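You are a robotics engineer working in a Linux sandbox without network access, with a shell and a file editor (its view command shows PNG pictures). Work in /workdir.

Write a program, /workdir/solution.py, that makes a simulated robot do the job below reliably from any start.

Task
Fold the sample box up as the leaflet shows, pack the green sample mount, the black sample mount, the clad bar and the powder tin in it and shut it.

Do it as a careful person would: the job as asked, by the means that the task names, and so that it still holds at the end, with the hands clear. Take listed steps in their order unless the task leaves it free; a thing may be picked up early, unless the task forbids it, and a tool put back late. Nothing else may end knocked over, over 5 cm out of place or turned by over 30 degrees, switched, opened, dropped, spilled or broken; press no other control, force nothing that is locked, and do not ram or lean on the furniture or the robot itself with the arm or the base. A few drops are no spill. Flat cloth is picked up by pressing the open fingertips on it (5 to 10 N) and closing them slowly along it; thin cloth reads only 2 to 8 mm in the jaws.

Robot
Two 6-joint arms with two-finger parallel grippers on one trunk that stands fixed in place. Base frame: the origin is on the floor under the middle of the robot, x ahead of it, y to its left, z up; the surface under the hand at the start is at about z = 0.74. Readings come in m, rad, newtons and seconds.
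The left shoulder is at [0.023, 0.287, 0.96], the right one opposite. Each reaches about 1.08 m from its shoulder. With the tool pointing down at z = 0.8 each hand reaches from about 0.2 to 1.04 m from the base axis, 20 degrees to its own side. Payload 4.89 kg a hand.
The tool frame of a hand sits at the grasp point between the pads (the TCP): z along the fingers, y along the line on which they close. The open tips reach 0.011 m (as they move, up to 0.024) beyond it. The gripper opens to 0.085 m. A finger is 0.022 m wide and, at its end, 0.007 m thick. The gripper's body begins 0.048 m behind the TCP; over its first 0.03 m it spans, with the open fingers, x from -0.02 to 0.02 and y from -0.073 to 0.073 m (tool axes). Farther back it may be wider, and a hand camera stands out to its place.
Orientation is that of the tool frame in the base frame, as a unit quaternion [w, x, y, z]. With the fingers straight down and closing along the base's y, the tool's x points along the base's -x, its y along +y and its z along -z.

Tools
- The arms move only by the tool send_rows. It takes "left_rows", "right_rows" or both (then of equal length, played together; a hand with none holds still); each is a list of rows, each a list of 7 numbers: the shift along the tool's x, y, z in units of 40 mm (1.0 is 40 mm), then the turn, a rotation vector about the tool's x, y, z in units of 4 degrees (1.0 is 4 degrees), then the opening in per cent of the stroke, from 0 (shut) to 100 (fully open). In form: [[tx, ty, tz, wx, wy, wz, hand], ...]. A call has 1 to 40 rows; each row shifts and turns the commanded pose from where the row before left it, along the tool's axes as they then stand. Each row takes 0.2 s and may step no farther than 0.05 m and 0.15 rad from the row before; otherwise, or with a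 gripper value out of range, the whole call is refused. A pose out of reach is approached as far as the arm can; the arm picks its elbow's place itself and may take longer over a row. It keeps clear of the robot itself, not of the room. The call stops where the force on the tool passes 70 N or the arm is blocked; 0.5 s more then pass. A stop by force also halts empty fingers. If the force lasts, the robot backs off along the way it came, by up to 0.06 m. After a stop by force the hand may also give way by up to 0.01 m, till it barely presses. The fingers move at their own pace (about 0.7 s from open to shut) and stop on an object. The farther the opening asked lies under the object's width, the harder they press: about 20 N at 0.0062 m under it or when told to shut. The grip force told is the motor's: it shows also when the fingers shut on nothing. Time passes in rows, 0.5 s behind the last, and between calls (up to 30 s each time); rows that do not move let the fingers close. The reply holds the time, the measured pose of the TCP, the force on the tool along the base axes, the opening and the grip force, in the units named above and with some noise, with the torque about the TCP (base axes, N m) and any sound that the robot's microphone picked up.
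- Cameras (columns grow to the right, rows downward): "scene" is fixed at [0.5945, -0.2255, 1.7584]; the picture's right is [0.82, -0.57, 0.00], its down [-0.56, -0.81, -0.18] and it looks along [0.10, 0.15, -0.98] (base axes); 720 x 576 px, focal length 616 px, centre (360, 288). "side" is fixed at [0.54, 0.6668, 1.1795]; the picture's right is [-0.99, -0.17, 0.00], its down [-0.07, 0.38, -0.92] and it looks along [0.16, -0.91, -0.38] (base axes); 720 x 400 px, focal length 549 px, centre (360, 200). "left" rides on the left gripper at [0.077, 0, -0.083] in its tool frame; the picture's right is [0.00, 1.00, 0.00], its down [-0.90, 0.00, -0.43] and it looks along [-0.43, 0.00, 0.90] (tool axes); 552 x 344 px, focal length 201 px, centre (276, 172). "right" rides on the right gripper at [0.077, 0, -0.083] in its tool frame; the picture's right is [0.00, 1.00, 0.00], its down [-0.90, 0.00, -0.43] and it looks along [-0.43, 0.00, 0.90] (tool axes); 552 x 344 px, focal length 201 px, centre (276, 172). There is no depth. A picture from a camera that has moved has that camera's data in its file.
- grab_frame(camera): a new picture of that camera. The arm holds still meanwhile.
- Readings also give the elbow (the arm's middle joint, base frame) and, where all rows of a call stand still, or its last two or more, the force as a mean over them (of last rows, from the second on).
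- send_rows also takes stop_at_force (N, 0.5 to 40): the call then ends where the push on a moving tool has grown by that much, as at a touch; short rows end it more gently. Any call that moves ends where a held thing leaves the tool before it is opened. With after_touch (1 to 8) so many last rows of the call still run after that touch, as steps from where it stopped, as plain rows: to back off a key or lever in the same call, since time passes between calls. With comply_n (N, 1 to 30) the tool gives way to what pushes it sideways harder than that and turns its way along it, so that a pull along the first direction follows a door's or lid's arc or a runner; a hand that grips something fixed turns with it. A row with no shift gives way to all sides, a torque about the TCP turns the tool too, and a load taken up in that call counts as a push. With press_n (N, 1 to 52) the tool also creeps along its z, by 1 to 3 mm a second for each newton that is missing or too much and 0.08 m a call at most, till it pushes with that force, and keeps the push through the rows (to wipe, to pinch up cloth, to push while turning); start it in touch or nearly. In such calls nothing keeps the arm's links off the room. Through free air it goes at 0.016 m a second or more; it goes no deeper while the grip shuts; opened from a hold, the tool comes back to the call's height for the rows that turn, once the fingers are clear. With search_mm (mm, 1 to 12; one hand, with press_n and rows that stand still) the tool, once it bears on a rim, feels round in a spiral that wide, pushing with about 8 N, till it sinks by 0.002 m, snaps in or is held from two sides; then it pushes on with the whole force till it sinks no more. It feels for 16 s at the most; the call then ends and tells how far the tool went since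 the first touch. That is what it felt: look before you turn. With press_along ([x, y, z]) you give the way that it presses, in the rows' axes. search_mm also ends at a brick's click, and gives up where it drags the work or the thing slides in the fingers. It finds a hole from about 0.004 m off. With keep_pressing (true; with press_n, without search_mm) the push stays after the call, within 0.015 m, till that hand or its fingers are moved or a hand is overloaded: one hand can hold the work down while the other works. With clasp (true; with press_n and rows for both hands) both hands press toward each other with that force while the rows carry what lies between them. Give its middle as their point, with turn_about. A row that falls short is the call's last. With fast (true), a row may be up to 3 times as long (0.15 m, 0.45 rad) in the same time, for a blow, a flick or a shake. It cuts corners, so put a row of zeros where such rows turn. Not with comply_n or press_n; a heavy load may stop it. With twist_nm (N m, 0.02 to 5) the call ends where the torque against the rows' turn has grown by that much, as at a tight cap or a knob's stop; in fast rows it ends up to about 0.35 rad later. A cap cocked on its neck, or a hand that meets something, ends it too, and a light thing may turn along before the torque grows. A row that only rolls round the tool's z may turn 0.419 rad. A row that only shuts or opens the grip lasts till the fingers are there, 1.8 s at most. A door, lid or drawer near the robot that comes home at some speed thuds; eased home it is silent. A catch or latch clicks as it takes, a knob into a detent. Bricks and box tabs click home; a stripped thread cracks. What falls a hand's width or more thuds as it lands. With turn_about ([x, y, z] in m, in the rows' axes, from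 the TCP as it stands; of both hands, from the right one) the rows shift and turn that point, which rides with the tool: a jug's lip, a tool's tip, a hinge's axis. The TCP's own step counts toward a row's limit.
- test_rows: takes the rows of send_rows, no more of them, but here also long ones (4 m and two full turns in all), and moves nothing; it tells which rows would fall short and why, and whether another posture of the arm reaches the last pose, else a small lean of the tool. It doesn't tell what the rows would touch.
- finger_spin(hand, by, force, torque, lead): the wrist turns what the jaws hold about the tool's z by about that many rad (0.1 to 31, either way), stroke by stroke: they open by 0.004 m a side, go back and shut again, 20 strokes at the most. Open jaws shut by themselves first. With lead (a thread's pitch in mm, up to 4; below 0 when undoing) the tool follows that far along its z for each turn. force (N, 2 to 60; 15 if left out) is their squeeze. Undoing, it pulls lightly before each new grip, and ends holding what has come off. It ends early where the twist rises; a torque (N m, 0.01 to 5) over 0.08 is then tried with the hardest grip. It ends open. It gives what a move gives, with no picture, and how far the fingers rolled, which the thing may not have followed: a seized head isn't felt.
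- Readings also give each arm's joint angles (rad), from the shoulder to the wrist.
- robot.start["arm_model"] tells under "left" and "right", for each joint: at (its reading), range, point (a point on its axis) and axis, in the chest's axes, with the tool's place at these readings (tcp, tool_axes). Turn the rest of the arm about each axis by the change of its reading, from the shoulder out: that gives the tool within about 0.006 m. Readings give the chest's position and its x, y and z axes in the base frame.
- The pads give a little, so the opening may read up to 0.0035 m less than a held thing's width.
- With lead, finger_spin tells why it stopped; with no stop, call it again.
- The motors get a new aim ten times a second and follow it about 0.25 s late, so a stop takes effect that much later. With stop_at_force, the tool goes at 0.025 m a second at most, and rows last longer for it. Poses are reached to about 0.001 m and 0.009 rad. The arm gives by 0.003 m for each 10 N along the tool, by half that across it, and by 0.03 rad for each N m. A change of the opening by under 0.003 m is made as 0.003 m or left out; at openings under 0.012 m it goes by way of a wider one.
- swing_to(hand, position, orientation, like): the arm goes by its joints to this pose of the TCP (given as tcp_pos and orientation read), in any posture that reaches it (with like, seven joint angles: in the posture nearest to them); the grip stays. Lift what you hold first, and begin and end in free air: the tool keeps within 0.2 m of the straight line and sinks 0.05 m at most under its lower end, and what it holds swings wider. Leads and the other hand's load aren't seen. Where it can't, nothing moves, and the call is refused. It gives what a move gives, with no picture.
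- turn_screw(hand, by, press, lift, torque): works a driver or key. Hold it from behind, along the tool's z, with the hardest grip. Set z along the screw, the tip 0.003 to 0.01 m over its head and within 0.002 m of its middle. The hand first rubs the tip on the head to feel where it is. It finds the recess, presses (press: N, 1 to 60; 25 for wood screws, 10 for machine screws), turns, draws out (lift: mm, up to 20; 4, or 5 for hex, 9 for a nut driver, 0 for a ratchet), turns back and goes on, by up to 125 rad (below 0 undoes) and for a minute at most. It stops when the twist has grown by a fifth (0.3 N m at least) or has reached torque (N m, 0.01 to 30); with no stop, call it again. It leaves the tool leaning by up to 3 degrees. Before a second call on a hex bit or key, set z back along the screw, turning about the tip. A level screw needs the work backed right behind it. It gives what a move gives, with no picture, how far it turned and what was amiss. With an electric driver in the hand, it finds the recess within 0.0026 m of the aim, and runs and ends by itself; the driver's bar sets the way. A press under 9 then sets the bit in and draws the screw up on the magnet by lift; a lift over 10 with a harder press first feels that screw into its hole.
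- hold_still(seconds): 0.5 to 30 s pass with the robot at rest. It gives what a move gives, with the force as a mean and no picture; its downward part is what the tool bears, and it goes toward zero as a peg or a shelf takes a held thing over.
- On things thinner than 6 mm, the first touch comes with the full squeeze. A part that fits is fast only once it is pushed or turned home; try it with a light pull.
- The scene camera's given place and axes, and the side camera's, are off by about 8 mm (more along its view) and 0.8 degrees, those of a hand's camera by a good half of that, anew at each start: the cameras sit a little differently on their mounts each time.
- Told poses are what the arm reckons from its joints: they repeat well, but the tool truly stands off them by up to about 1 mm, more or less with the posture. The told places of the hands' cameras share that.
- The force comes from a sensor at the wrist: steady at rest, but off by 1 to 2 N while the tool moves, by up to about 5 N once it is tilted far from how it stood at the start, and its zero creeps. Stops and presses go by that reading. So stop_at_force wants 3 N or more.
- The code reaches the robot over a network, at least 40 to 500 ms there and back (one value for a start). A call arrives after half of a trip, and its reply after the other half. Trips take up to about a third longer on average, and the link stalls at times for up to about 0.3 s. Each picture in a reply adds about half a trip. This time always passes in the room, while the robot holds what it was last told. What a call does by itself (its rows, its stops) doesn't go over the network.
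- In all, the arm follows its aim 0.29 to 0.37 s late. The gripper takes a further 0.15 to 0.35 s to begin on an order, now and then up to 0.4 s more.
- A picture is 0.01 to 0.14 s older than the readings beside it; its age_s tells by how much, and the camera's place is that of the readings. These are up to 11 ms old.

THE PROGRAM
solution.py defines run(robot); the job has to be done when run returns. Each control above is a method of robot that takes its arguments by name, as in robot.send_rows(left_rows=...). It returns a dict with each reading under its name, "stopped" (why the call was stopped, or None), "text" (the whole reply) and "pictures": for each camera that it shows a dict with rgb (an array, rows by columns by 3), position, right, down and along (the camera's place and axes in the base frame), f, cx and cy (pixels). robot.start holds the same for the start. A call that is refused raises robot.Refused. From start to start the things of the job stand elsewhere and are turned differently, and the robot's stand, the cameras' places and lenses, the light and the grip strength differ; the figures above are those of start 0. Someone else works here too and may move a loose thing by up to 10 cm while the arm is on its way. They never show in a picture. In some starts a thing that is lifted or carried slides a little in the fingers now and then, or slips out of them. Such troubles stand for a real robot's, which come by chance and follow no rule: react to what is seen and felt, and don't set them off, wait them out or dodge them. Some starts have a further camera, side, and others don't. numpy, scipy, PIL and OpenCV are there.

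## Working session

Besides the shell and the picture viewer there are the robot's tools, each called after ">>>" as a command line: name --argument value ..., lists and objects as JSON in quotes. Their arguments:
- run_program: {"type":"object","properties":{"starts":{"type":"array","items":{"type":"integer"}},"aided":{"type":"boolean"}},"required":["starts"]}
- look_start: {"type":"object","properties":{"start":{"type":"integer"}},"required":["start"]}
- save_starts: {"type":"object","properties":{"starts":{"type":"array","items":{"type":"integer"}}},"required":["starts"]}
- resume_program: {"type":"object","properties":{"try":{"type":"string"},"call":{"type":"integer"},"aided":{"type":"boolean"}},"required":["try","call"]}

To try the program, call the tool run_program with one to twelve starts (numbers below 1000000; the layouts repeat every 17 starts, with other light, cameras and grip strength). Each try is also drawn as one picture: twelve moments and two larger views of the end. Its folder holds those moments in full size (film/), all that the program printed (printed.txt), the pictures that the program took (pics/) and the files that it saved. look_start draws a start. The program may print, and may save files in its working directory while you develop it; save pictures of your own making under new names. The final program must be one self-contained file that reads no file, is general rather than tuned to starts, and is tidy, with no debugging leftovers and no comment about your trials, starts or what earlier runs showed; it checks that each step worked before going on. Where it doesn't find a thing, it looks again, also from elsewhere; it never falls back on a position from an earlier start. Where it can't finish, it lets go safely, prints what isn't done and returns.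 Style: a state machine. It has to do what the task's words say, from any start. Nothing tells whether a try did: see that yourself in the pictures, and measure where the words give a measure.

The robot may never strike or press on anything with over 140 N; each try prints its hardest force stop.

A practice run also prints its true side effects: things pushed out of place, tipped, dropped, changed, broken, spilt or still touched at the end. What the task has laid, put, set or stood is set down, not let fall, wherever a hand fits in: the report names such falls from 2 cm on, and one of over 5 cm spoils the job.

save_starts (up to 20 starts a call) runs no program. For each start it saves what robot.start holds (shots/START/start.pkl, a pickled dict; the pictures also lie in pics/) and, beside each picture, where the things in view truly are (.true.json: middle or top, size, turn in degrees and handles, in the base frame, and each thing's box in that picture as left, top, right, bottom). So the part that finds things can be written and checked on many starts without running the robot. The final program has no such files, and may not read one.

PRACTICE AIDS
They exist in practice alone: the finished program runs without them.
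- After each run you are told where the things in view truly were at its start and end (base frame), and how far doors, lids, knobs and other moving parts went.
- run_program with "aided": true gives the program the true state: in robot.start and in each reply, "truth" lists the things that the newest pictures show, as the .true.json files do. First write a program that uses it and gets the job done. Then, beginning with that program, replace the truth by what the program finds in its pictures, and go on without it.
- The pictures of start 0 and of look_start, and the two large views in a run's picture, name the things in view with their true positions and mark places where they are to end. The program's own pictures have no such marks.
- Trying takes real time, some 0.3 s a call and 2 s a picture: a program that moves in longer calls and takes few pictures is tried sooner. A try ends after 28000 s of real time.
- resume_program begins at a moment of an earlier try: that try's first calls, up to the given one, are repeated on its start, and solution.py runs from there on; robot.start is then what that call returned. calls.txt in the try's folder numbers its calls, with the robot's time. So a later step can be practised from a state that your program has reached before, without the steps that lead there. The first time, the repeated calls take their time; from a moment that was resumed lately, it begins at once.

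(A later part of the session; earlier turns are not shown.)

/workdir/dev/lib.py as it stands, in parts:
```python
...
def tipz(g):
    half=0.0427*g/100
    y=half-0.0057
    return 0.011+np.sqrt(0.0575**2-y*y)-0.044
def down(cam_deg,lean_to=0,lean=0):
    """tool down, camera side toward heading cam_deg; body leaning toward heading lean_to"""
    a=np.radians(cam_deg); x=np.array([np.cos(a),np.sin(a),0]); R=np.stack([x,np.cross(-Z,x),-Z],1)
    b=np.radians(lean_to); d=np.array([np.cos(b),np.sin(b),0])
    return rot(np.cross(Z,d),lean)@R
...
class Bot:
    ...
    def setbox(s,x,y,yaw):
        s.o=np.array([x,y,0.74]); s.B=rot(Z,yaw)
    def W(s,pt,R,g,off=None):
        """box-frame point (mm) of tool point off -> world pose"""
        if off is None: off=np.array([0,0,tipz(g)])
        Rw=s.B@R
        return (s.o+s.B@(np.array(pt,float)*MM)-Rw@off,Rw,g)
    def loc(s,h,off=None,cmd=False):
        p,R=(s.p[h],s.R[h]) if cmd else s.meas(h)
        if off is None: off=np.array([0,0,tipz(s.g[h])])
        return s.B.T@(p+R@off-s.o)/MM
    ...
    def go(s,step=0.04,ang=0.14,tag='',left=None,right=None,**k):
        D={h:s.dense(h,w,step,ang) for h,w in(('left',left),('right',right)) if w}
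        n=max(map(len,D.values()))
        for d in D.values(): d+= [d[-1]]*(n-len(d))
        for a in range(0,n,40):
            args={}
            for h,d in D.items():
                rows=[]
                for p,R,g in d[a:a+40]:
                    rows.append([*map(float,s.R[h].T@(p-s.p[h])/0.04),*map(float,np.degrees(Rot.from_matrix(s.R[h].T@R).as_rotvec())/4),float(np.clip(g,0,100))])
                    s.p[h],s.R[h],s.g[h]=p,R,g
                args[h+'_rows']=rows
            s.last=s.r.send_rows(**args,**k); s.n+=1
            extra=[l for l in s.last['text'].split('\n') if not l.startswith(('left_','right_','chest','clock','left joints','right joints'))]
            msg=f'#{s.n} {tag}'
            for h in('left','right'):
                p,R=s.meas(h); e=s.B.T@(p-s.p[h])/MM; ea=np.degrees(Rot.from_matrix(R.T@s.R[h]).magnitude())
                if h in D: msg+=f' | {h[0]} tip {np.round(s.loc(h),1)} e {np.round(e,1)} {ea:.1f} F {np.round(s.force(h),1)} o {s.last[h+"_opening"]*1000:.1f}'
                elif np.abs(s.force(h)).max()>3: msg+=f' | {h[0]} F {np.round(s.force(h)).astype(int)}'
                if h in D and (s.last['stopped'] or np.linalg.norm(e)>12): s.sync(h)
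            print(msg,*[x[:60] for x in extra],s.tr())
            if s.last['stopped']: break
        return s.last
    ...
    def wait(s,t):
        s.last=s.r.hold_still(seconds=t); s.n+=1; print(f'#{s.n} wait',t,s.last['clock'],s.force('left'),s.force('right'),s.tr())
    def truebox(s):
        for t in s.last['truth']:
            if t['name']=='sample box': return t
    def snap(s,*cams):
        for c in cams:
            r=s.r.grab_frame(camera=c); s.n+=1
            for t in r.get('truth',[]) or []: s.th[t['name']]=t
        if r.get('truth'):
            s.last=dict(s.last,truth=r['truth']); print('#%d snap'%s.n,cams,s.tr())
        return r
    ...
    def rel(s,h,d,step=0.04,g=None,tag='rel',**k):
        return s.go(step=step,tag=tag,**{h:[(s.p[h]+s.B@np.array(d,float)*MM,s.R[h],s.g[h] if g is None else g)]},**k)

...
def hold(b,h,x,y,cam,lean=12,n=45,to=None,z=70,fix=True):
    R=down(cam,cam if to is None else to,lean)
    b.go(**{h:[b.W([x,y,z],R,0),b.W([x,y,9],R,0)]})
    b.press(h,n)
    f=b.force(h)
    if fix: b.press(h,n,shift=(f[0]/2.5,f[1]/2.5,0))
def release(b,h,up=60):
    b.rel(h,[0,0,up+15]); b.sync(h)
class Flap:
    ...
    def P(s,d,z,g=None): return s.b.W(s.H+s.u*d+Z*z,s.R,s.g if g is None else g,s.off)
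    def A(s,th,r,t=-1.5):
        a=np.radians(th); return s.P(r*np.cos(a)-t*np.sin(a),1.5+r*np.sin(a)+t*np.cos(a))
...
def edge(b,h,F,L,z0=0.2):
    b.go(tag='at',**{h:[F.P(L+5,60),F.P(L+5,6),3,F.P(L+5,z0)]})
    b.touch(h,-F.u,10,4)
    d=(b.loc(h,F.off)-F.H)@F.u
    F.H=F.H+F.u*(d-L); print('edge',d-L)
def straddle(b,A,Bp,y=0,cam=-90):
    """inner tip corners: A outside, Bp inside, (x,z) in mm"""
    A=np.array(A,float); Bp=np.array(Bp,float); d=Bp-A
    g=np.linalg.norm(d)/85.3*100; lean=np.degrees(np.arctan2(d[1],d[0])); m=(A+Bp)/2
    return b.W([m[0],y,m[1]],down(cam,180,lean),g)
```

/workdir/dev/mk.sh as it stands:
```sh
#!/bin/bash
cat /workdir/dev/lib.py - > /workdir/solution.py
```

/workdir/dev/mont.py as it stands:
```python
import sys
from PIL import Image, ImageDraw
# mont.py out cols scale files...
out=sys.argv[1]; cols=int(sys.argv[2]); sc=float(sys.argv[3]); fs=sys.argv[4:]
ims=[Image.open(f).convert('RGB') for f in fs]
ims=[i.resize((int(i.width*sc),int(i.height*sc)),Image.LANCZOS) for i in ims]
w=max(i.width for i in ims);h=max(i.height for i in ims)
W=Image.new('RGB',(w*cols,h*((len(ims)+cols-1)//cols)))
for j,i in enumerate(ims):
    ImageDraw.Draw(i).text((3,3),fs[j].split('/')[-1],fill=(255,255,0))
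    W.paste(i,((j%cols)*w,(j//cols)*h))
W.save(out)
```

View /tmp/m.png

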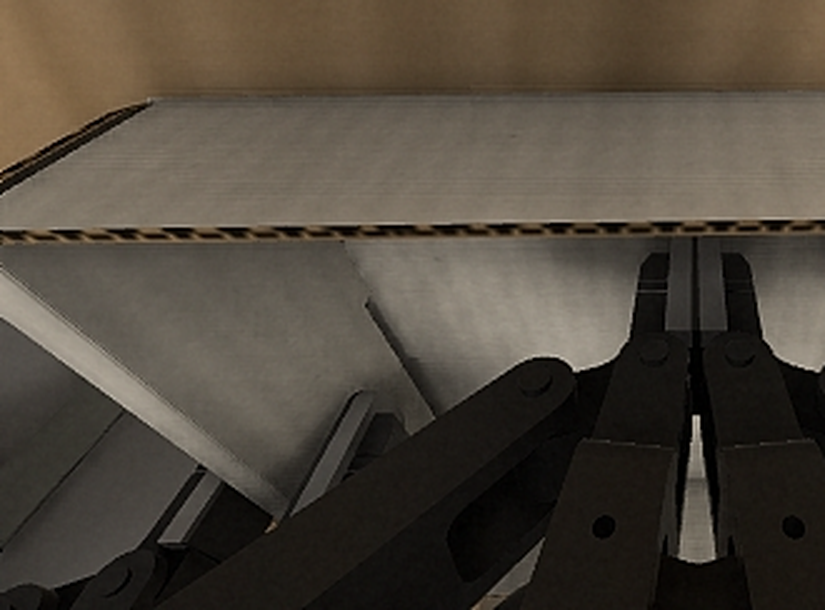

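```bash
cd /workdir; sed -i 's/o {s.last\[h+"_opening"\]\*1000:.1f}/o {s.last[h+"_opening"]*1000:.1f}\/{s.last[h+"_gripper_force"]:.0f}/' dev/lib.py; dev/mk.sh <<'E'
def run(robot):
    b=Bot(robot); b.setbox(0.547,-0.146,14)
    b.g['right']=2.3
    b.wait(0.5)
    b.rel('right',[0,0,0.01])
    for i in range(9):
        b.rel('right',[0,0,1.5]); 
    b.wait(2)
    print(b.last['text'])
    b.snap('left')
    b.rel('right',[0,0,0.01],g=40)
    b.rel('right',[0,0,60])
    b.snap('left','right')
E
```

```text
(no output)
```

>>> resume_program --try "019_start8" --call 105 --aided true

```text
start 8: the program ran to its end; ended at 284 s after 17 calls; force stops 0; side effects: lab box is still touched; picture: runs/020_start8/film.png
truly, at the start (base frame, m): sample box middle [0.57, -0.135, 0.741], turned -77.0 degrees; green sample mount middle [0.594, 0.137, 0.75], turned -100.0 degrees; sample box inside top [0.572, -0.135, 0.743], turned -77.0 degrees; black sample mount middle [0.541, 0.054, 0.75], turned -107.0 degrees; clad bar middle [0.534, -0.432, 0.749], turned -110.0 degrees; powder tin middle [0.74, -0.37, 0.752], turned -47.0 degrees; outer cone middle [0.63, 0.315, 0.876], turned -90.0 degrees; sample box right front ear middle [0.501, -0.265, 0.741], turned to 0.0 degrees (shut 90.0, open 0.0); union nut middle [0.63, 0.315, 0.839], turned -90.0 degrees; sample box inner wall middle [0.432, -0.167, 0.741], turned to 0.0 degrees (shut 90.0, open 0.0); sample box right side middle [0.596, -0.243, 0.741], turned to 0.0 degrees (shut 90.0, open 0.0); sample box wall top middle [0.454, -0.162, 0.741], turned to 0.0 degrees (shut 90.0, open 0.0); sample box front wall middle [0.476, -0.157, 0.741], turned to -0.0 degrees (shut 90.0,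 open 0.0); sample box left side middle [0.545, -0.027, 0.741], turned to 0.0 degrees (shut 90.0, open 0.0); sample box left back ear middle [0.638, -0.005, 0.741], turned to 0.0 degrees (shut 90.0, open 0.0); scrap tray middle [0.71, 0.16, 0.752], turned -90.0 degrees
truly, at the end (base frame, m): sample box middle [0.547, -0.147, 0.741], turned -76.0 degrees; green sample mount middle [0.594, 0.137, 0.75], turned -100.0 degrees; sample box inside top [0.549, -0.146, 0.743], turned -76.0 degrees; black sample mount middle [0.541, 0.054, 0.75], turned -107.0 degrees; clad bar middle [0.534, -0.432, 0.749], turned -110.0 degrees; powder tin middle [0.74, -0.37, 0.752], turned -47.0 degrees; sample box left back ear middle [0.6, -0.062, 0.761], turned to 92.8 degrees (shut 90.0, open 0.0); sample box left side middle [0.525, -0.058, 0.761], turned to 89.8 degrees (shut 90.0, open 0.0); sample box wall top middle [0.476, -0.164, 0.782], turned to 69.9 degrees (shut 90.0, open 0.0); sample box inner wall middle [0.479, -0.164, 0.764], turned to 108.1 degrees (shut 90.0, open 0.0); sample box back wall middle [0.64, -0.123, 0.742], turned to 0.7 degrees (shut 90.0, open 0.0); sample box front wall middle [0.473, -0.165, 0.761], turned to 89.6 degrees (shut 90.0, open 0.0); sample box left front ear middle [0.459, -0.099, 0.761], turned to 89.5 degrees (shut 90.0, open 0.0); sample box right back ear middle [0.634, -0.196, 0.761], turned to 91.5 degrees (shut 90.0, open 0.0); sample box right side middle [0.569, -0.235, 0.761], turned to 89.8 degrees (shut 90.0, open 0.0); sample box lid middle [0.729, -0.101, 0.742], turned to -0.3 degrees (shut 90.0, open 0.0)
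truly, parts that move: sample box right front ear turns from 90 (shut) to 0 (open) degrees: 0 at the start, 0 to 90.3 on the way, 89.5 at the end; sample box inner wall turns from 90 (shut) to 0 (open) degrees: 0 at the start, 0 to 109.8 on the way, 108.1 at the end; sample box right side turns from 90 (shut) to 0 (open) degrees: 0 at the start, 0 to 90 on the way, 89.8 at the end; sample box wall top turns from 90 (shut) to 0 (open) degrees: 0 at the start, 0 to 97.6 on the way, 69.9 at the end; sample box front wall turns from 90 (shut) to 0 (open) degrees: -0 at the start, -0 to 90.6 on the way, 89.6 at the end; sample box left side turns from 90 (shut) to 0 (open) degrees: 0 at the start, 0 to 90 on the way, 89.8 at the end; sample box left back ear turns from 90 (shut) to 0 (open) degrees: 0 at the start, 0 to 92.9 on the way, 92.8 at the end; sample box back wall turns from 90 (shut) to 0 (open) degrees: 0.4 at the start, 0.4 to 0.7 on the way, 0.7 at the end
89 rs:90 wt:96
#2 rel | l F [ 1 -1 49] | r tip [-69.5   0.5  16.3] e [-0.1  0.  -0. ] 0.1 F [ 5.8 -0.2 13.1] o 18.7/26 T iw:62
#3 rel | l F [ 0 -1 50] | r tip [-69.6   0.6  16.3] e [-0.2  0.  -1.5] 0.1 F [ 7.7 -0.2  7.4] o 18.7/26 T wt:95
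#4 rel | l F [ 0 -1 50] | r tip [-69.8   0.6  16.3] e [-0.4  0.1 -3. ] 0.2 F [8.3 0.1 5. ] o 18.7/26 T iw:63
#5 rel | l F [ 0 -1 50] | r tip [-69.9   0.6  16.4] e [-0.5  0.1 -4.4] 0.2 F [9.  0.2 2. ] o 18.7/26 T iw:64 wt:94
#6 rel | l F [-1 -1 50] | r tip [-70.    0.5  16.5] e [-0.6  0.  -5.8] 0.2 F [10.5  0.7  0.8] o 18.5/26 T iw:65
#7 rel | l F [-1 -1 50] | r tip [-70.1   0.5  16.5] e [-0.7  0.1 -7.3] 0.2 F [11.3  0.7 -1.9] o 18.5/26 T wt:93
#8 rel | l F [-1 -1 50] | r tip [-70.3   0.6  16.6] e [-0.8  0.1 -8.7] 0.0 F [ 8.2  2.5 -4.4] o 18.5/26 T iw:67 wt:92
#9 rel | l F [-1 -1 50] | r tip [-72.1   0.6  17.8] e [-2.4  0.1 -9. ] 0.4 F [ 6.3  2.2 -4.3] o 14.7/19 T iw:89 wt:78
#10 rel | l F [-1 -1 50] | r tip [-72.5   0.5  18.1] e [ -2.8   0.1 -10.2] 0.6 F [ 5.2  1.8 -6.3] o 14.0/17 T [-1.  0.  1.] -76 0 fw:89 iw:94 wt:75
#11 rel | l F [-2 -1 51] | r tip [-74.2   0.5  19.6] e [ -4.2   0.  -10.2] 1.1 F [  0.1   1.1 -13.9] o 9.2/20 T [0. 0. 2.] -76 0 bw:1 fw:90 iw:110 lfe:90 rfe:90 wt:70
#12 wait 2 277.3 [-0.5569 -1.4071 50.4   ] [ -2.5951  -0.0744 -13.    ] T [-0. -1.  2.] -76 0
clock: 277.3
left_tcp_pos: [0.5675, -0.0894, 0.7682]
left_orientation: [0.091, 0.612, 0.783, -0.06]
left_contact_force: [-0.2, -1.5, 50.4]
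left_mean force: [-0.47, -1.38, 50.34]
left_still pressing with: 50
left_wrist_torque: [0.21, 0.09, 0.01]
left_opening: 0.0
left_gripper_force: 15.6
left_joint angles: [0.552, 0.75, 0.0, 1.628, 2.546, 1.429, -0.764]
left_elbow: [0.3031, 0.2621, 1.2708]
right_tcp_pos: [0.4755, -0.1639, 0.7841]
right_orientation: [0.001, 0.789, -0.615, -0.002]
right_contact_force: [-2.5, -0.7, -13.0]
right_mean force: [-2.32, -0.29, -13.0]
right_wrist_torque: [-0.05, -0.11, -0.03]
right_opening: 0.0092
right_gripper_force: 19.7
right_joint angles: [0.272, 0.379, 0.0, 2.187, 2.562, 1.569, -1.543]
right_elbow: [0.2088, -0.371, 1.3551]
chest position: [-0.0008, -0.0001, 0.96]
chest axes: [[1.0, 0.0, 0.0008], [0.0, 1.0, 0.0], [-0.0008, 0.0, 1.0]]
#13 snap ('left',) T 
#14 rel | l F [ 0 -1 50] | r tip [-73.7  -0.2  20. ] e [ -3.9  -0.6 -10.7] 0.9 F [ 0.9 -0.1  1.1] o 34.5/0 T [-0. -1.  1.] -76 0 iw:108
#15 rel | l F [ 0 -1 50] | r tip [-71.5  -0.1  84.6] e [-1.7 -0.5 -6.1] 0.9 F [-0.2 -0.   0.9] o 34.5/0 T 
#17 snap ('left', 'right') T
```

```bash
cd /workdir; tail -1 runs/020_start8/calls.txt; dev/mk.sh <<'E'
def run(robot):
    b=Bot(robot); b.setbox(0.547,-0.1465,14)
    R=down(-90)
    b.go(right=[b.W([-71,0,70],R,0)]*3+[b.W([-71,0,48],R,0)])
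    for z in (44,43,42,41,40,38,36,34,32):
        b.go(right=[b.W([-71,0,z],R,0)])
    b.wait(5)
    b.go(right=[b.W([-71,0,80],R,0)])
    b.wait(3)
    b.snap('left','right')
E
```

```text
122 283.9 s grab_frame
```

>>> resume_program --try "020_start8" --call 122 --aided true

```text
start 8: the program ran to its end; ended at 309 s after 15 calls; force stops 0; side effects: lab box is still touched; picture: runs/021_start8/film.png
truly, at the start (base frame, m): sample box middle [0.57, -0.135, 0.741], turned -77.0 degrees; green sample mount middle [0.594, 0.137, 0.75], turned -100.0 degrees; sample box inside top [0.572, -0.135, 0.743], turned -77.0 degrees; black sample mount middle [0.541, 0.054, 0.75], turned -107.0 degrees; clad bar middle [0.534, -0.432, 0.749], turned -110.0 degrees; powder tin middle [0.74, -0.37, 0.752], turned -47.0 degrees; outer cone middle [0.63, 0.315, 0.876], turned -90.0 degrees; sample box right front ear middle [0.501, -0.265, 0.741], turned to 0.0 degrees (shut 90.0, open 0.0); union nut middle [0.63, 0.315, 0.839], turned -90.0 degrees; sample box inner wall middle [0.432, -0.167, 0.741], turned to 0.0 degrees (shut 90.0, open 0.0); sample box right side middle [0.596, -0.243, 0.741], turned to 0.0 degrees (shut 90.0, open 0.0); sample box wall top middle [0.454, -0.162, 0.741], turned to 0.0 degrees (shut 90.0, open 0.0); sample box front wall middle [0.476, -0.157, 0.741], turned to -0.0 degrees (shut 90.0, open 0.0); sample box left side middle [0.545, -0.027, 0.741], turned to 0.0 degrees (shut 90.0, open 0.0); sample box left back ear middle [0.638, -0.005, 0.741], turned to 0.0 degrees (shut 90.0, open 0.0); scrap tray middle [0.71, 0.16, 0.752], turned -90.0 degrees
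truly, at the end (base frame, m): sample box middle [0.547, -0.146, 0.741], turned -76.0 degrees; green sample mount middle [0.594, 0.137, 0.75], turned -100.0 degrees; sample box inside top [0.549, -0.146, 0.743], turned -76.0 degrees; black sample mount middle [0.541, 0.054, 0.75], turned -107.0 degrees; clad bar middle [0.534, -0.432, 0.749], turned -110.0 degrees; powder tin middle [0.74, -0.37, 0.752], turned -47.0 degrees; sample box left back ear middle [0.6, -0.061, 0.761], turned to 92.8 degrees (shut 90.0, open 0.0); sample box left side middle [0.525, -0.057, 0.761], turned to 89.7 degrees (shut 90.0, open 0.0); sample box wall top middle [0.476, -0.164, 0.782], turned to 70.3 degrees (shut 90.0, open 0.0); sample box inner wall middle [0.48, -0.163, 0.764], turned to 106.5 degrees (shut 90.0, open 0.0); sample box front wall middle [0.473, -0.165, 0.761], turned to 89.5 degrees (shut 90.0, open 0.0); sample box back wall middle [0.641, -0.123, 0.742], turned to 0.7 degrees (shut 90.0, open 0.0); sample box right back ear middle [0.634, -0.196, 0.761], turned to 91.5 degrees (shut 90.0, open 0.0); sample box right side middle [0.569, -0.235, 0.761], turned to 89.7 degrees (shut 90.0, open 0.0); sample box lid middle [0.729, -0.101, 0.742], turned to -0.3 degrees (shut 90.0, open 0.0); sample box left lid wing middle [0.706, -0.002, 0.742], turned to 0.1 degrees (shut 90.0, open 0.0)
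truly, parts that move: sample box right front ear turns from 90 (shut) to 0 (open) degrees: 0 at the start, 0 to 89.5 on the way, 89.5 at the end; sample box inner wall turns from 90 (shut) to 0 (open) degrees: 0 at the start, 0 to 109.8 on the way, 106.5 at the end; sample box right side turns from 90 (shut) to 0 (open) degrees: 0 at the start, 0 to 90 on the way, 89.7 at the end; sample box wall top turns from 90 (shut) to 0 (open) degrees: 0 at the start, 0 to 96.6 on the way, 70.3 at the end; sample box front wall turns from 90 (shut) to 0 (open) degrees: -0 at the start, -0 to 90 on the way, 89.5 at the end; sample box left side turns from 90 (shut) to 0 (open) degrees: 0 at the start, 0 to 90 on the way, 89.7 at the end; sample box left back ear turns from 90 (shut) to 0 (open) degrees: 0 at the start, 0 to 92.8 on the way, 92.8 at the end; sample box back wall turns from 90 (shut) to 0 (open) degrees: 0.4 at the start, 0.4 to 0.7 on the way, 0.7 at the end
#1  | l F [ 0 -1 50] | r tip [-71.4  -0.   48.4] e [-0.4 -0.   0.4] 0.1 F [-0.7 -0.1  1.4] o 0.0/22 T [-0. -0.  1.] -76 0 bw:1 fw:90 iw:108 lbe:93 ls:90 rbe:92 rs:90 wt:70
#2  | l F [ 0 -1 50] | r tip [-70.8   0.4  44. ] e [ 0.1  0.4 -0. ] 0.2 F [ 0.  -0.8  0.5] o 0.0/21 T 
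#3  | l F [ 0 -1 50] | r tip [-70.7   0.1  43.7] e [0.2 0.1 0.7] 0.2 F [ 0.3 -0.7  2. ] o 0.0/21 T 
#4  | l F [ 0 -2 50] | r tip [-71.    0.3  43.5] e [-0.   0.3  1.5] 0.2 F [ 1.2 -0.9  4.2] o 0.0/21 T 
#5  | l F [ 0 -1 50] | r tip [-70.9   0.3  43.3] e [0.1 0.3 2.3] 0.2 F [0.6 1.2 6.9] o 0.0/21 T 
#6  | l F [ 0 -2 50] | r tip [-70.9   0.3  43.3] e [0.1 0.3 3.3] 0.2 F [ 0.4 -1.2  9.6] o 0.0/21 T iw:107
#7  | l F [ 0 -2 49] | r tip [-70.9   0.3  43.2] e [0.1 0.3 5.2] 0.2 F [-0.8  1.  12.8] o 0.0/21 T 
#8  | l F [ 1 -2 49] | r tip [-70.8   0.3  43.1] e [0.2 0.3 7.1] 0.2 F [-1.8 -1.7 17.8] o 0.0/21 T 
#9  | l F [ 1 -2 49] | r tip [-70.7   0.3  43. ] e [0.2 0.3 9. ] 0.3 F [-3.1 -2.  23. ] o 0.0/21 T [0. 0. 1.] -76 0
#10  | l F [ 1 -2 49] | r tip [-70.7   0.3  42.9] e [ 0.2  0.3 10.9] 0.3 F [-4.2 -2.1 28.4] o 0.0/21 T 
#11 wait 5 302.3 [ 1.0926 -1.8183 48.9   ] [-4.0006 -1.9913 28.1   ] T 
#12  | l F [ 0 -1 49] | r tip [-71.2   0.2  80. ] e [-0.3  0.1 -0. ] 0.1 F [-0.2 -0.7 -0.2] o 0.0/21 T 
#13 wait 3 307.5 [ 0.1948 -1.2853 49.8   ] [-0.3392 -0.5338  0.1   ] T 
#15 snap ('left', 'right') T iw:106
```

```bash
cd /workdir; tail -1 runs/021_start8/calls.txt; dev/mk.sh <<'E'
def run(robot):
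    b=Bot(robot); b.setbox(0.547,-0.1465,14)
    S=lambda A,B:straddle(b,A,B)
    b.go(tag='to',right=[S((-88,70),(-58,70))]*3+[15,S((-88,13),(-58,13))])
    b.snap('right')
    b.go(tag='sq',right=[S((-74,13),(-72,13))]*6)
    for i in range(7):
        b.rel('right',[0,0,-1.5]); 
    b.wait(3)
    print(b.last['text'][-300:])
    b.snap('right')
    b.rel('right',[0,0,0.01],g=40)
    b.rel('right',[0,0,70])
    b.snap('right')
E
```

```text
137 308.3 s grab_frame
```

>>> resume_program --try "021_start8" --call 137 --aided true

```text
start 8: the program ran to its end; ended at 331 s after 15 calls; force stops 0; side effects: lab box is still touched; picture: runs/022_start8/film.png
truly, at the start (base frame, m): sample box middle [0.57, -0.135, 0.741], turned -77.0 degrees; green sample mount middle [0.594, 0.137, 0.75], turned -100.0 degrees; sample box inside top [0.572, -0.135, 0.743], turned -77.0 degrees; black sample mount middle [0.541, 0.054, 0.75], turned -107.0 degrees; clad bar middle [0.534, -0.432, 0.749], turned -110.0 degrees; powder tin middle [0.74, -0.37, 0.752], turned -47.0 degrees; outer cone middle [0.63, 0.315, 0.876], turned -90.0 degrees; sample box right front ear middle [0.501, -0.265, 0.741], turned to 0.0 degrees (shut 90.0, open 0.0); union nut middle [0.63, 0.315, 0.839], turned -90.0 degrees; sample box inner wall middle [0.432, -0.167, 0.741], turned to 0.0 degrees (shut 90.0, open 0.0); sample box right side middle [0.596, -0.243, 0.741], turned to 0.0 degrees (shut 90.0, open 0.0); sample box wall top middle [0.454, -0.162, 0.741], turned to 0.0 degrees (shut 90.0, open 0.0); sample box front wall middle [0.476, -0.157, 0.741], turned to -0.0 degrees (shut 90.0, open 0.0); sample box left side middle [0.545, -0.027, 0.741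], turned to 0.0 degrees (shut 90.0, open 0.0); sample box left back ear middle [0.638, -0.005, 0.741], turned to 0.0 degrees (shut 90.0, open 0.0); scrap tray middle [0.71, 0.16, 0.752], turned -90.0 degrees
truly, at the end (base frame, m): sample box middle [0.547, -0.146, 0.741], turned -76.0 degrees; green sample mount middle [0.594, 0.137, 0.75], turned -100.0 degrees; sample box inside top [0.549, -0.146, 0.743], turned -76.0 degrees; black sample mount middle [0.541, 0.054, 0.75], turned -107.0 degrees; clad bar middle [0.534, -0.432, 0.749], turned -110.0 degrees; powder tin middle [0.74, -0.37, 0.752], turned -47.0 degrees; sample box left back ear middle [0.6, -0.061, 0.761], turned to 92.8 degrees (shut 90.0, open 0.0); sample box left side middle [0.525, -0.057, 0.761], turned to 89.6 degrees (shut 90.0, open 0.0); sample box wall top middle [0.476, -0.164, 0.781], turned to 80.0 degrees (shut 90.0, open 0.0); sample box inner wall middle [0.48, -0.163, 0.763], turned to 98.8 degrees (shut 90.0, open 0.0); sample box front wall middle [0.473, -0.165, 0.761], turned to 89.3 degrees (shut 90.0, open 0.0); sample box back wall middle [0.641, -0.123, 0.742], turned to 0.7 degrees (shut 90.0, open 0.0); sample box right back ear middle [0.635, -0.196, 0.761], turned to 91.5 degrees (shut 90.0, open 0.0); sample box right side middle [0.57, -0.235, 0.761], turned to 89.7 degrees (shut 90.0, open 0.0); sample box lid middle [0.729, -0.101, 0.742], turned to -0.4 degrees (shut 90.0, open 0.0); sample box left lid wing middle [0.707, -0.001, 0.742], turned to 0.1 degrees (shut 90.0, open 0.0)
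truly, parts that move: sample box right front ear turns from 90 (shut) to 0 (open) degrees: 0 at the start, 0 to 89.6 on the way, 89.5 at the end; sample box inner wall turns from 90 (shut) to 0 (open) degrees: 0 at the start, 0 to 109 on the way, 98.8 at the end; sample box right side turns from 90 (shut) to 0 (open) degrees: 0 at the start, 0 to 89.8 on the way, 89.7 at the end; sample box wall top turns from 90 (shut) to 0 (open) degrees: 0 at the start, 0 to 80 on the way, 80 at the end; sample box front wall turns from 90 (shut) to 0 (open) degrees: -0 at the start, -0 to 90.1 on the way, 89.3 at the end; sample box left side turns from 90 (shut) to 0 (open) degrees: 0 at the start, 0 to 89.8 on the way, 89.6 at the end; sample box left back ear turns from 90 (shut) to 0 (open) degrees: 0 at the start, 0 to 92.8 on the way, 92.8 at the end; sample box back wall turns from 90 (shut) to 0 (open) degrees: 0.7 at the start, 0.7 to 0.7 on the way, 0.7 at the end
#1 to | l F [ 0 -1 50] | r tip [-73.7  -0.6  13.1] e [-0.5 -0.5  0.1] 0.5 F [0.4 0.  0.4] o 30.0/0 T [0. 0. 1.] -76 0 bw:1 fw:90 iw:106 lbe:93 ls:90 rbe:92 rs:90 wt:70
#2 snap ('right',) T rfe:90
#3 sq | l F [ 0 -1 50] | r tip [-73.6  -0.1  13.3] e [-0.4 -0.2  0.3] 0.5 F [-3.1  1.2  2. ] o 9.5/19 T iw:109 wt:71
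#4 rel | l F [ 1 -1 49] | r tip [-73.6  -0.1  13.3] e [-0.4 -0.2  1.8] 0.5 F [-3.4  1.2  4.9] o 9.5/18 T 
#5 rel | l F [ 1 -1 50] | r tip [-73.6  -0.2  13.3] e [-0.5 -0.3  3.3] 0.4 F [-1.5  1.9  6.7] o 9.5/19 T 
#6 rel | l F [ 1 -1 49] | r tip [-73.5  -0.2  13.3] e [-0.4 -0.4  4.8] 0.5 F [-4.6 -2.3 12.8] o 9.5/19 T 
#7 rel | l F [ 1 -1 49] | r tip [-73.5  -0.1  13.2] e [-0.4 -0.2  6.2] 0.4 F [-3.2 -1.3 14.4] o 9.5/18 T wt:72
#8 rel | l F [ 1 -1 49] | r tip [-73.4  -0.1  12.8] e [-0.3 -0.3  7.3] 0.4 F [-4.6  1.9 19.1] o 9.5/19 T iw:106 wt:75
#9 rel | l F [ 1 -1 49] | r tip [-73.5  -0.2  12.3] e [-0.4 -0.4  8.3] 0.4 F [-4.5 -1.7 21.5] o 9.5/19 heard: click, click T iw:101 wt:80
#10 rel | l F [ 1 -1 49] | r tip [-73.5  -0.2  12.3] e [-0.4 -0.4  9.8] 0.4 F [-5.6 -1.6 25.5] o 9.5/19 T 
#11 wait 3 326.1 [ 1.7226 -0.9448 49.1   ] [-5.6745 -1.2648 25.5   ] T 
torque: [0.01, 0.1, 0.1]
right_opening: 0.0095
right_gripper_force: 19.0
right_joint angles: [0.269, 0.398, 0.0, 2.189, 2.583, 1.566, -1.543]
right_elbow: [0.2169, -0.3689, 1.3519]
chest position: [-0.0013, 0.0001, 0.9601]
chest axes: [[1.0, 0.0, 0.0014], [0.0, 1.0, -0.0002], [-0.0014, 0.0002, 1.0]]
#12 snap ('right',) T 
#13 rel | l F [ 1 -1 50] | r tip [-73.1  -0.4  13.1] e [-0.  -0.6  9.7] 0.5 F [ 0.  -0.2  1.4] o 34.5/0 T fw:89 iw:99
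#14 rel | l F [ 1 -1 49] | r tip [-73.   -0.5  73.5] e [ 0.1 -0.6  0.1] 0.4 F [-0.2  0.   1.4] o 34.5/0 T 
#15 snap ('right',) T
```

```bash
cd /workdir; ls runs/022_start8/pics; python3 dev/mont.py /tmp/m.png 2 1.0 $(ls runs/022_start8/pics/*_right.png | tail -3)
```

```text
179_right.json
179_right.png
181_right.json
181_right.png
192_right.json
192_right.png
195_right.json
195_right.png
```

View /tmp/m.png

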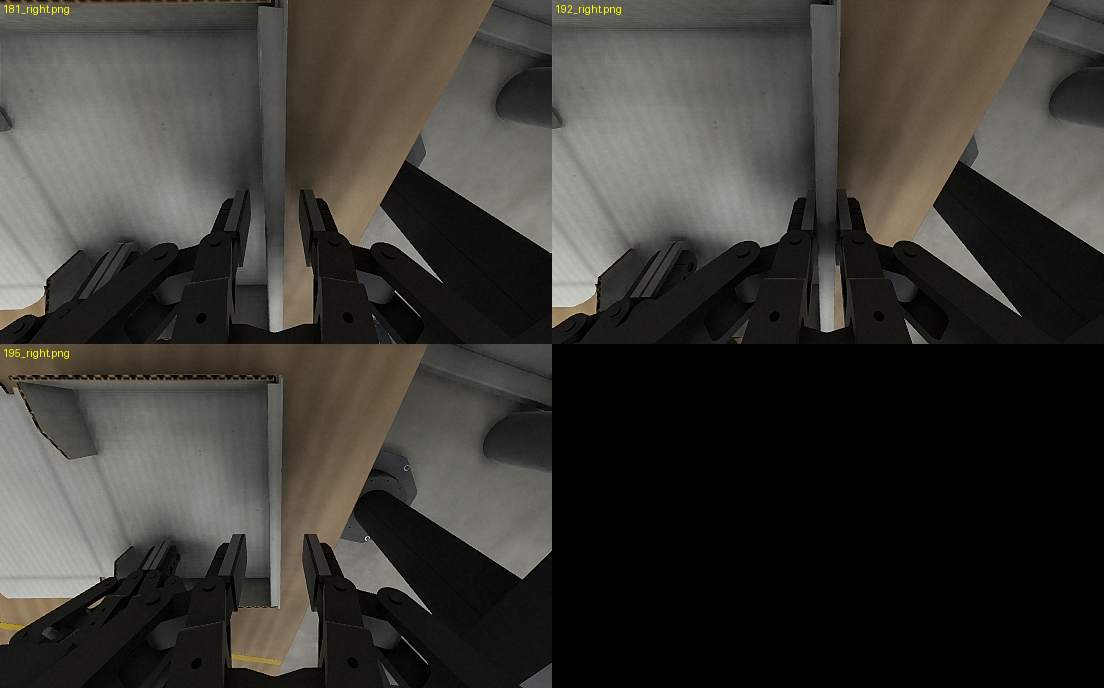

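```bash
cd /workdir; tail -1 runs/022_start8/calls.txt; cat >> dev/lib.py <<'E'
def fold(b,h,F,L,top=152,pre=7,t=7):
    edge(b,h,F,L)
    r=L-pre
    b.go(tag='pre',**{h:[3,F.P(r,0.2)]})
    b.go(tag='p1',**{h:[3]+[F.A(th,r,-1.3) for th in (8,16,24,32,40)]})
    b.go(tag='out',**{h:[10,F.P(L+4,0.6*L),F.P(L+4,5),4,F.P(L+3,0.3)]})
    b.go(tag='p2',**{h:[3,F.P(r+2,0.3)]+[F.A(th,r,-1.3) for th in (10,20,30,45,60,75,90)]})
    a=np.radians(top); zt=1.5+L*np.sin(a)-1.5*np.cos(a)
    b.go(tag='over',**{h:[5,F.A(110,r),F.A(125,r+1),F.A(138,r+3),3,F.P(-L-1,zt+1),F.P(-L-1,zt-2)]})
    b.wait(t/2)
    dz=zt-b.loc(h)[2]
    b.rel(h,[0,0,dz*1.3])
    b.wait(t/2)
    b.go(tag='rest',**{h:[10,F.A(135,L-3),F.A(115,L-4),F.A(95,L-5),F.A(75,L-4),F.P(18,L+28)]})
E
dev/mk.sh <<'E'
def run(robot):
    b=Bot(robot); b.setbox(0.547,-0.1465,14)
    release(b,'left',70)
    b.go(left=[b.W([150,40,80],down(90,135,15),0)],right=[b.W([60,-110,90],down(-90),0),b.W([195,-135,80],down(-90),0)])
    hold(b,'left',150,40,90,15,n=50,to=135)
    b.snap('scene','right')
    fold(b,'right',Flap(b,(195,-87),(0,-1)),31,156)
    F=Flap(b,(256,-40),(1,0),R=down(-90),off=np.array([0,-0.007,tipz(0)]))
    F.off=np.array([0,0.007*np.sign((F.R.T@-X)[1]),tipz(0)])
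    b.go(right=[F.P(36,70)])
    b.snap('scene','right')
    fold(b,'right',F,30.5,158)
    release(b,'left',70)
    b.go(left=[b.W([195,135,80],down(90),0)],right=[b.W([150,-35,80],down(-90),0)])
    b.snap('scene'); t=b.truebox(); b.setbox(t['centre'][0],t['centre'][1],t['yaw']+90)
    hold(b,'right',150,-35,-90,12,n=50)
    fold(b,'left',Flap(b,(195,87),(0,1)),31,156)
    b.snap('scene','left')
E
```

```text
152 330.9 s grab_frame
```

>>> resume_program --try "022_start8" --call 152 --aided true

```text
start 8: the program ran to its end; ended at 455 s after 51 calls; force stops 0; side effects: lab box lid is still touched; picture: runs/023_start8/film.png
truly, at the start (base frame, m): sample box middle [0.57, -0.135, 0.741], turned -77.0 degrees; green sample mount middle [0.594, 0.137, 0.75], turned -100.0 degrees; sample box inside top [0.572, -0.135, 0.743], turned -77.0 degrees; black sample mount middle [0.541, 0.054, 0.75], turned -107.0 degrees; clad bar middle [0.534, -0.432, 0.749], turned -110.0 degrees; powder tin middle [0.74, -0.37, 0.752], turned -47.0 degrees; outer cone middle [0.63, 0.315, 0.876], turned -90.0 degrees; sample box right front ear middle [0.501, -0.265, 0.741], turned to 0.0 degrees (shut 90.0, open 0.0); union nut middle [0.63, 0.315, 0.839], turned -90.0 degrees; sample box inner wall middle [0.432, -0.167, 0.741], turned to 0.0 degrees (shut 90.0, open 0.0); sample box right side middle [0.596, -0.243, 0.741], turned to 0.0 degrees (shut 90.0, open 0.0); sample box wall top middle [0.454, -0.162, 0.741], turned to 0.0 degrees (shut 90.0, open 0.0); sample box front wall middle [0.476, -0.157, 0.741], turned to -0.0 degrees (shut 90.0, open 0.0); sample box left side middle [0.545, -0.027, 0.741], turned to 0.0 degrees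 (shut 90.0, open 0.0); sample box left back ear middle [0.638, -0.005, 0.741], turned to 0.0 degrees (shut 90.0, open 0.0); scrap tray middle [0.71, 0.16, 0.752], turned -90.0 degrees
truly, at the end (base frame, m): sample box middle [0.546, -0.145, 0.742], turned -76.0 degrees; green sample mount middle [0.594, 0.137, 0.75], turned -100.0 degrees; sample box inside top [0.547, -0.144, 0.743], turned -76.0 degrees; black sample mount middle [0.541, 0.054, 0.75], turned -107.0 degrees; clad bar middle [0.534, -0.432, 0.749], turned -110.0 degrees; powder tin middle [0.74, -0.37, 0.752], turned -47.0 degrees; sample box lid middle [0.727, -0.099, 0.741], turned to 0.4 degrees (shut 90.0, open 0.0); sample box right lid wing middle [0.752, -0.186, 0.756], turned to 77.2 degrees (shut 90.0, open 0.0); sample box back wall middle [0.639, -0.121, 0.741], turned to -0.3 degrees (shut 90.0, open 0.0); sample box left lid wing middle [0.708, -0.015, 0.756], turned to 92.7 degrees (shut 90.0, open 0.0); sample box right back ear middle [0.633, -0.194, 0.761], turned to 91.4 degrees (shut 90.0, open 0.0); sample box left back ear middle [0.599, -0.06, 0.761], turned to 92.7 degrees (shut 90.0, open 0.0); sample box lid flap middle [0.811, -0.078, 0.741], turned to 0.2 degrees (shut 90.0, open 0.0); sample box right side middle [0.568, -0.234, 0.761], turned to 89.6 degrees (shut 90.0, open 0.0); scrap tray middle [0.71, 0.16, 0.752], turned -90.0 degrees; sample box left side middle [0.523, -0.056, 0.761], turned to 89.5 degrees (shut 90.0, open 0.0)
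truly, parts that move: sample box right front ear turns from 90 (shut) to 0 (open) degrees: 0 at the start, 0 to 0 on the way, 0 at the end; sample box inner wall turns from 90 (shut) to 0 (open) degrees: 0 at the start, 0 to 109 on the way, 98.8 at the end; sample box right side turns from 90 (shut) to 0 (open) degrees: 0 at the start, 0 to 89.7 on the way, 89.6 at the end; sample box wall top turns from 90 (shut) to 0 (open) degrees: 0 at the start, 0 to 80 on the way, 80 at the end; sample box front wall turns from 90 (shut) to 0 (open) degrees: -0 at the start, -0 to 90.1 on the way, 89.3 at the end; sample box left side turns from 90 (shut) to 0 (open) degrees: 0 at the start, 0 to 89.7 on the way, 89.5 at the end; sample box left back ear turns from 90 (shut) to 0 (open) degrees: 0 at the start, 0 to 92.8 on the way, 92.7 at the end; sample box back wall turns from 90 (shut) to 0 (open) degrees: 0.7 at the start, -0.4 to 0.7 on the way, -0.3 at the end
  0.9 -0. ] 0.3 F [-0.6 -0.   0.5] o 0.0/21 T 
#26 out | l F [ 1  1 51] | r tip [293.  -38.8   2.3] e [0.5 1.2 2. ] 0.3 F [1.  0.2 4.6] o 0.0/21 T 
#27 p2 | l F [ 1  1 51] | r tip [259.8 -39.6  25. ] e [-0.5  0.4 -0. ] 0.3 F [-0.5 -0.3  0.6] o 0.0/22 T 
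#28 over | l F [ 0  2 51] | r tip [226.8 -38.7  12.9] e [-0.6  1.3  0.6] 0.3 F [ 0.3 -0.8  0.9] o 0.0/21 T 
#29 wait 3.5 402.1 [ 0.5086  1.213  50.9   ] [ 0.025  -1.1399  0.7   ] T 
#30 rel | l F [ 1  1 51] | r tip [226.7 -38.9  14.4] e [-0.8  1.   0.2] 0.3 F [-0.3 -0.4  0.6] o 0.0/21 T 
#31 wait 3.5 407.5 [ 0.8238  1.2375 50.8   ] [-0.2666 -0.2427  0.3   ] T 
#32 rest | l F [ 1  2 51] | r tip [275.7 -39.   58.4] e [-1.2  1.  -0.1] 0.2 F [ 0.3 -0.5  1.1] o 0.0/21 T 
#33 rel | l tip [149.2  43.   60.3] e [ -0.8   2.7 -28.7] 1.9 F [ 0.6 -0.2 -1.1] o 0.0/21 T [-2.  2.  2.] -75 0
#34  | l tip [195.1 134.5  80.7] e [ 0.1 -0.5  0.7] 0.2 F [ 0.2  0.  -0.3] o 0.0/21 | r tip [149.5 -33.7  79.3] e [-0.5  1.2 -0.7] 0.2 F [ 0.2 -0.3  1. ] o 0.0/21 T 
#35 snap ('scene',) T 
#36  | r tip [149.6 -34.1   9. ] e [-0.4  0.9  0. ] 0.2 F [-0.5  0.2  0.5] o 0.0/21 T [0. 0. 2.] -75 0
#37 press [149.5 -34.    4.1] [-14.3   1.6  50.5] []
#38 press [149.5 -34.    4.1] [-1.1  0.9 50.8] []
#39 at | l tip [194.7 133.7   0.7] e [-0.2 -0.2  0.5] 0.2 F [ 0.4 -0.1  0.1] o 0.0/21 | r F [-1  1 51] T 
#40 touch | l tip [194.5 127.5   0.4] e [-0.4  3.6  0.2] 0.2 F [ 0.7  0.  -0.2] o 0.0/21 | r F [-1  1 51] stopped in row 4 (left hand): the force on the tool changed  T 
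edge -1.4742146062186947
#41 pre | l tip [195.7 127.1   0.7] e [0.8 6.  0.5] 1.4 F [-1.9 17.8  2.8] o 0.0/16 | r F [-1  0 50] T 
#42 p1 | l tip [196.5 122.2  16.3] e [1.6 5.8 0.4] 1.5 F [-0.3 18.2  2.4] o 0.0/16 | r F [ 0 -2 50] T [ 1. -0.  2.] -76 0 llw:30
#43 out | l tip [195.2 130.6   0.6] e [ 0.2 -0.1  0.3] 0.4 F [ 0.3 -0.1  0.3] o 0.0/20 | r F [-1 -1 51] T llw:10
#44 p2 | l tip [195.5  98.7  26.2] e [0.5 0.6 0.7] 0.6 F [0.1 4.6 1.6] o 0.0/15 | r F [ 0 -2 50] T llw:86
#45 over | l tip [195.7  63.5  14.6] e [ 0.7 -1.2  1.1] 0.3 F [1.2 0.4 3.7] o 0.0/16 | r F [ 0 -2 51] T llw:157
#46 wait 3.5 445.6 [1.411  0.2431 3.4   ] [-0.5366 -1.6162 50.6   ] T 
#47 rel | l tip [195.6  63.6  15.3] e [ 0.7 -1.1  0.6] 0.4 F [-0.1  0.   2.8] o 0.0/17 | r F [ 0 -1 50] T llw:156
#48 wait 3.5 451.0 [-0.0448  0.2191  2.8   ] [-0.5366 -1.6162 50.5   ] T 
#49 rest | l tip [195.2 113.3  59.6] e [ 0.1 -1.4  0.6] 0.3 F [ 0.2 -0.3 -0.5] o 0.0/21 | r F [ 0 -1 50] T llw:93
#51 snap ('scene', 'left') T
```

```bash
cd /workdir; head -24 runs/023_start8/printed.txt | cut -c1-170
```

```text
#1 rel | l tip [31.4 48.2 63.8] e [ -2.7   2.1 -25.6] 1.1 F [ 0.3 -0.2 -1. ] o 0.0/21 T [0. 0. 1.] -76 0 fw:89 iw:99 lbe:93 ls:90 rbe:92 rs:90 wt:80
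#2  | l tip [149.7  40.2  80.7] e [-0.3  0.3  0.7] 0.2 F [ 0.3 -0.4 -1. ] o 0.0/21 | r tip [ 194.7 -136.    80.5] e [-0.2 -1.   0.5] 0.3 F [-0.7 -0.2  0.6] o 0.0/21 T 
#3  | l tip [150.6  40.2   9.7] e [0.5 0.3 0.7] 0.2 F [ 0.7 -0.7 -0.5] o 0.0/22 T iw:99
#4 press [150.7  40.1   4.1] [-9.2  9.8 48.3] []
#5 press [150.6  40.1   4.2] [ 1.5 -1.3 50.4] []
#7 snap ('scene', 'right') T [0. 0. 2.] -76 0 llw:1
#8 at | l F [ 2 -1 50] | r tip [ 194.  -134.8    0.9] e [-0.9 -0.8  0.7] 0.3 F [-0.3 -1.1  0.9] o 0.0/21 T 
#9 touch | l F [ 2 -1 50] | r tip [ 194.5 -127.6    0.8] e [-0.5 -3.5  0.6] 0.3 F [ 0.1 -3.2  0.7] o 0.0/21 stopped in row 4 (right hand): the force on the tool changed T
edge -1.3543431934068195
#10 pre | l F [ 1  0 50] | r tip [ 194.5 -127.4    0.8] e [-0.5 -6.4  0.6] 0.9 F [ -2.4 -18.6   1.1] o 0.0/16 T 
#11 p1 | l F [ 2  0 50] | r tip [ 195.3 -121.7   17.6] e [ 0.2 -5.5  1.7] 0.8 F [ -1.1 -15.    4.1] o 0.0/16 T rlw:33
#12 out | l F [ 2  0 50] | r tip [ 195.4 -130.5    0.6] e [0.3 0.1 0.3] 0.3 F [-0.4 -0.5  1.2] o 0.0/21 T rlw:12
#13 p2 | l F [ 2  0 50] | r tip [194.7 -98.8  26. ] e [-0.4 -0.8  0.5] 0.2 F [-1.6 -5.3  2.7] o 0.0/17 T rbe:91 rlw:87
#14 over | l F [ 2  0 50] | r tip [195.5 -63.9  15.3] e [0.4 0.7 1.8] 0.3 F [-0.4 -2.1  5. ] o 0.0/17 T rlw:155
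#15 wait 3.5 367.6 [ 1.8433 -0.0473 50.6   ] [-0.0473 -1.8433  4.7   ] T rlw:156
#16 rel | l F [ 2  0 50] | r tip [195.6 -63.7  15. ] e [0.5 0.9 0.9] 0.3 F [ 0.  -1.6  4.6] o 0.0/16 T 
#17 wait 3.5 373.2 [ 1.6979 -0.2172 50.4   ] [ 0.001  -1.6492  4.5   ] T 
#18 rest | l F [ 2  0 50] | r tip [ 195.1 -113.7   58.6] e [-0.   0.9 -0.4] 0.3 F [-0.4 -0.6  0.4] o 0.0/21 T rlw:77
#19  | l F [ 1  1 51] | r tip [299.1 -38.9  70.2] e [0.1 1.1 0.2] 0.0 F [-0.1 -0.9  1.4] o 0.0/21 T 
#21 snap ('scene', 'right') T 
#22 at | l F [ 1  1 50] | r tip [298.7 -39.5   0.6] e [0.2 0.5 0.4] 0.1 F [ 0.5 -0.5  1.5] o 0.0/21 T 
#23 touch | l F [ 1  1 51] | r tip [289.4 -39.1   2.8] e [0.7 1.  2.6] 0.3 F [ 1.2 -1.1  3.4] o 0.0/21 T iw:99
edge -4.1153617748701095
#24 pre | l F [ 1  1 51] | r tip [283.7 -39.    2.8] e [1.1 1.  2.6] 0.4 F [ 1.5 -0.5  3.5] o 0.0/16 T 
```

```bash
cd /workdir; tail -1 runs/023_start8/calls.txt; python3 - <<'E'
s=open('dev/lib.py').read()
s=s.replace("b.go(tag='rest',**{h:[10,F.A(135,L-3),F.A(115,L-4),F.A(95,L-5),F.A(75,L-4),F.P(18,L+28)]})","b.go(tag='rest',**{h:[8,F.P(-L+6,L+8),20,F.P(-L+6,L+28)]})")
open('dev/lib.py','w').write(s)
E
dev/mk.sh <<'E'
def run(robot):
    b=Bot(robot); b.setbox(0.546,-0.145,14.4)
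    release(b,'right',70)
    F=Flap(b,(195,-87),(0,-1))
    b.go(right=[F.P(16,60),15,F.P(16,22),4,F.A(110,24),10,F.P(16,22),F.P(16,70)])
    F=Flap(b,(256,-40),(1,0),R=down(180),off=np.array([0.011,0,tipz(0)]))
    b.go(left=[b.W([150,40,80],down(90,135,15),0)],right=[F.P(36,70)])
    hold(b,'left',150,40,90,15,n=50,to=135)
    fold(b,'right',F,30.5,158)
    release(b,'left',70)
    b.go(left=[b.W([-30,35,90],down(135,150,20),0)])
    b.snap('scene'); t=b.truebox(); b.setbox(t['centre'][0],t['centre'][1],t['yaw']+90)
    hold(b,'left',-30,35,135,20,n=45,to=150)
    F=Flap(b,(76.5,-35),(1,0),R=down(180),off=np.array([0.011,0,tipz(0)]))
    edge(b,'right',F,181)
    Q=lambda th,r,ov:F.P(r*np.cos(np.radians(th)),r*np.sin(np.radians(th))-ov)
    b.go(tag='pre',right=[3,Q(0,177,-0.2)])
    for th,r,ov in [(5,177,0),(10,177,0),(20,177,0),(30,177,0),(40,177,1),(50,177,2),(60,177,5),(70,177,10),(80,177,15),(90,177,20),(98,177,25)]:
        b.go(tag='arc%d'%th,right=[6,Q(th,r,ov)])
    b.wait(5)
    b.snap('scene')
    b.go(right=[15,Q(80,177,20),Q(60,185,15),Q(48,200,10)])
    b.snap('scene','side')
E
```

```text
203 454.8 s grab_frame
```

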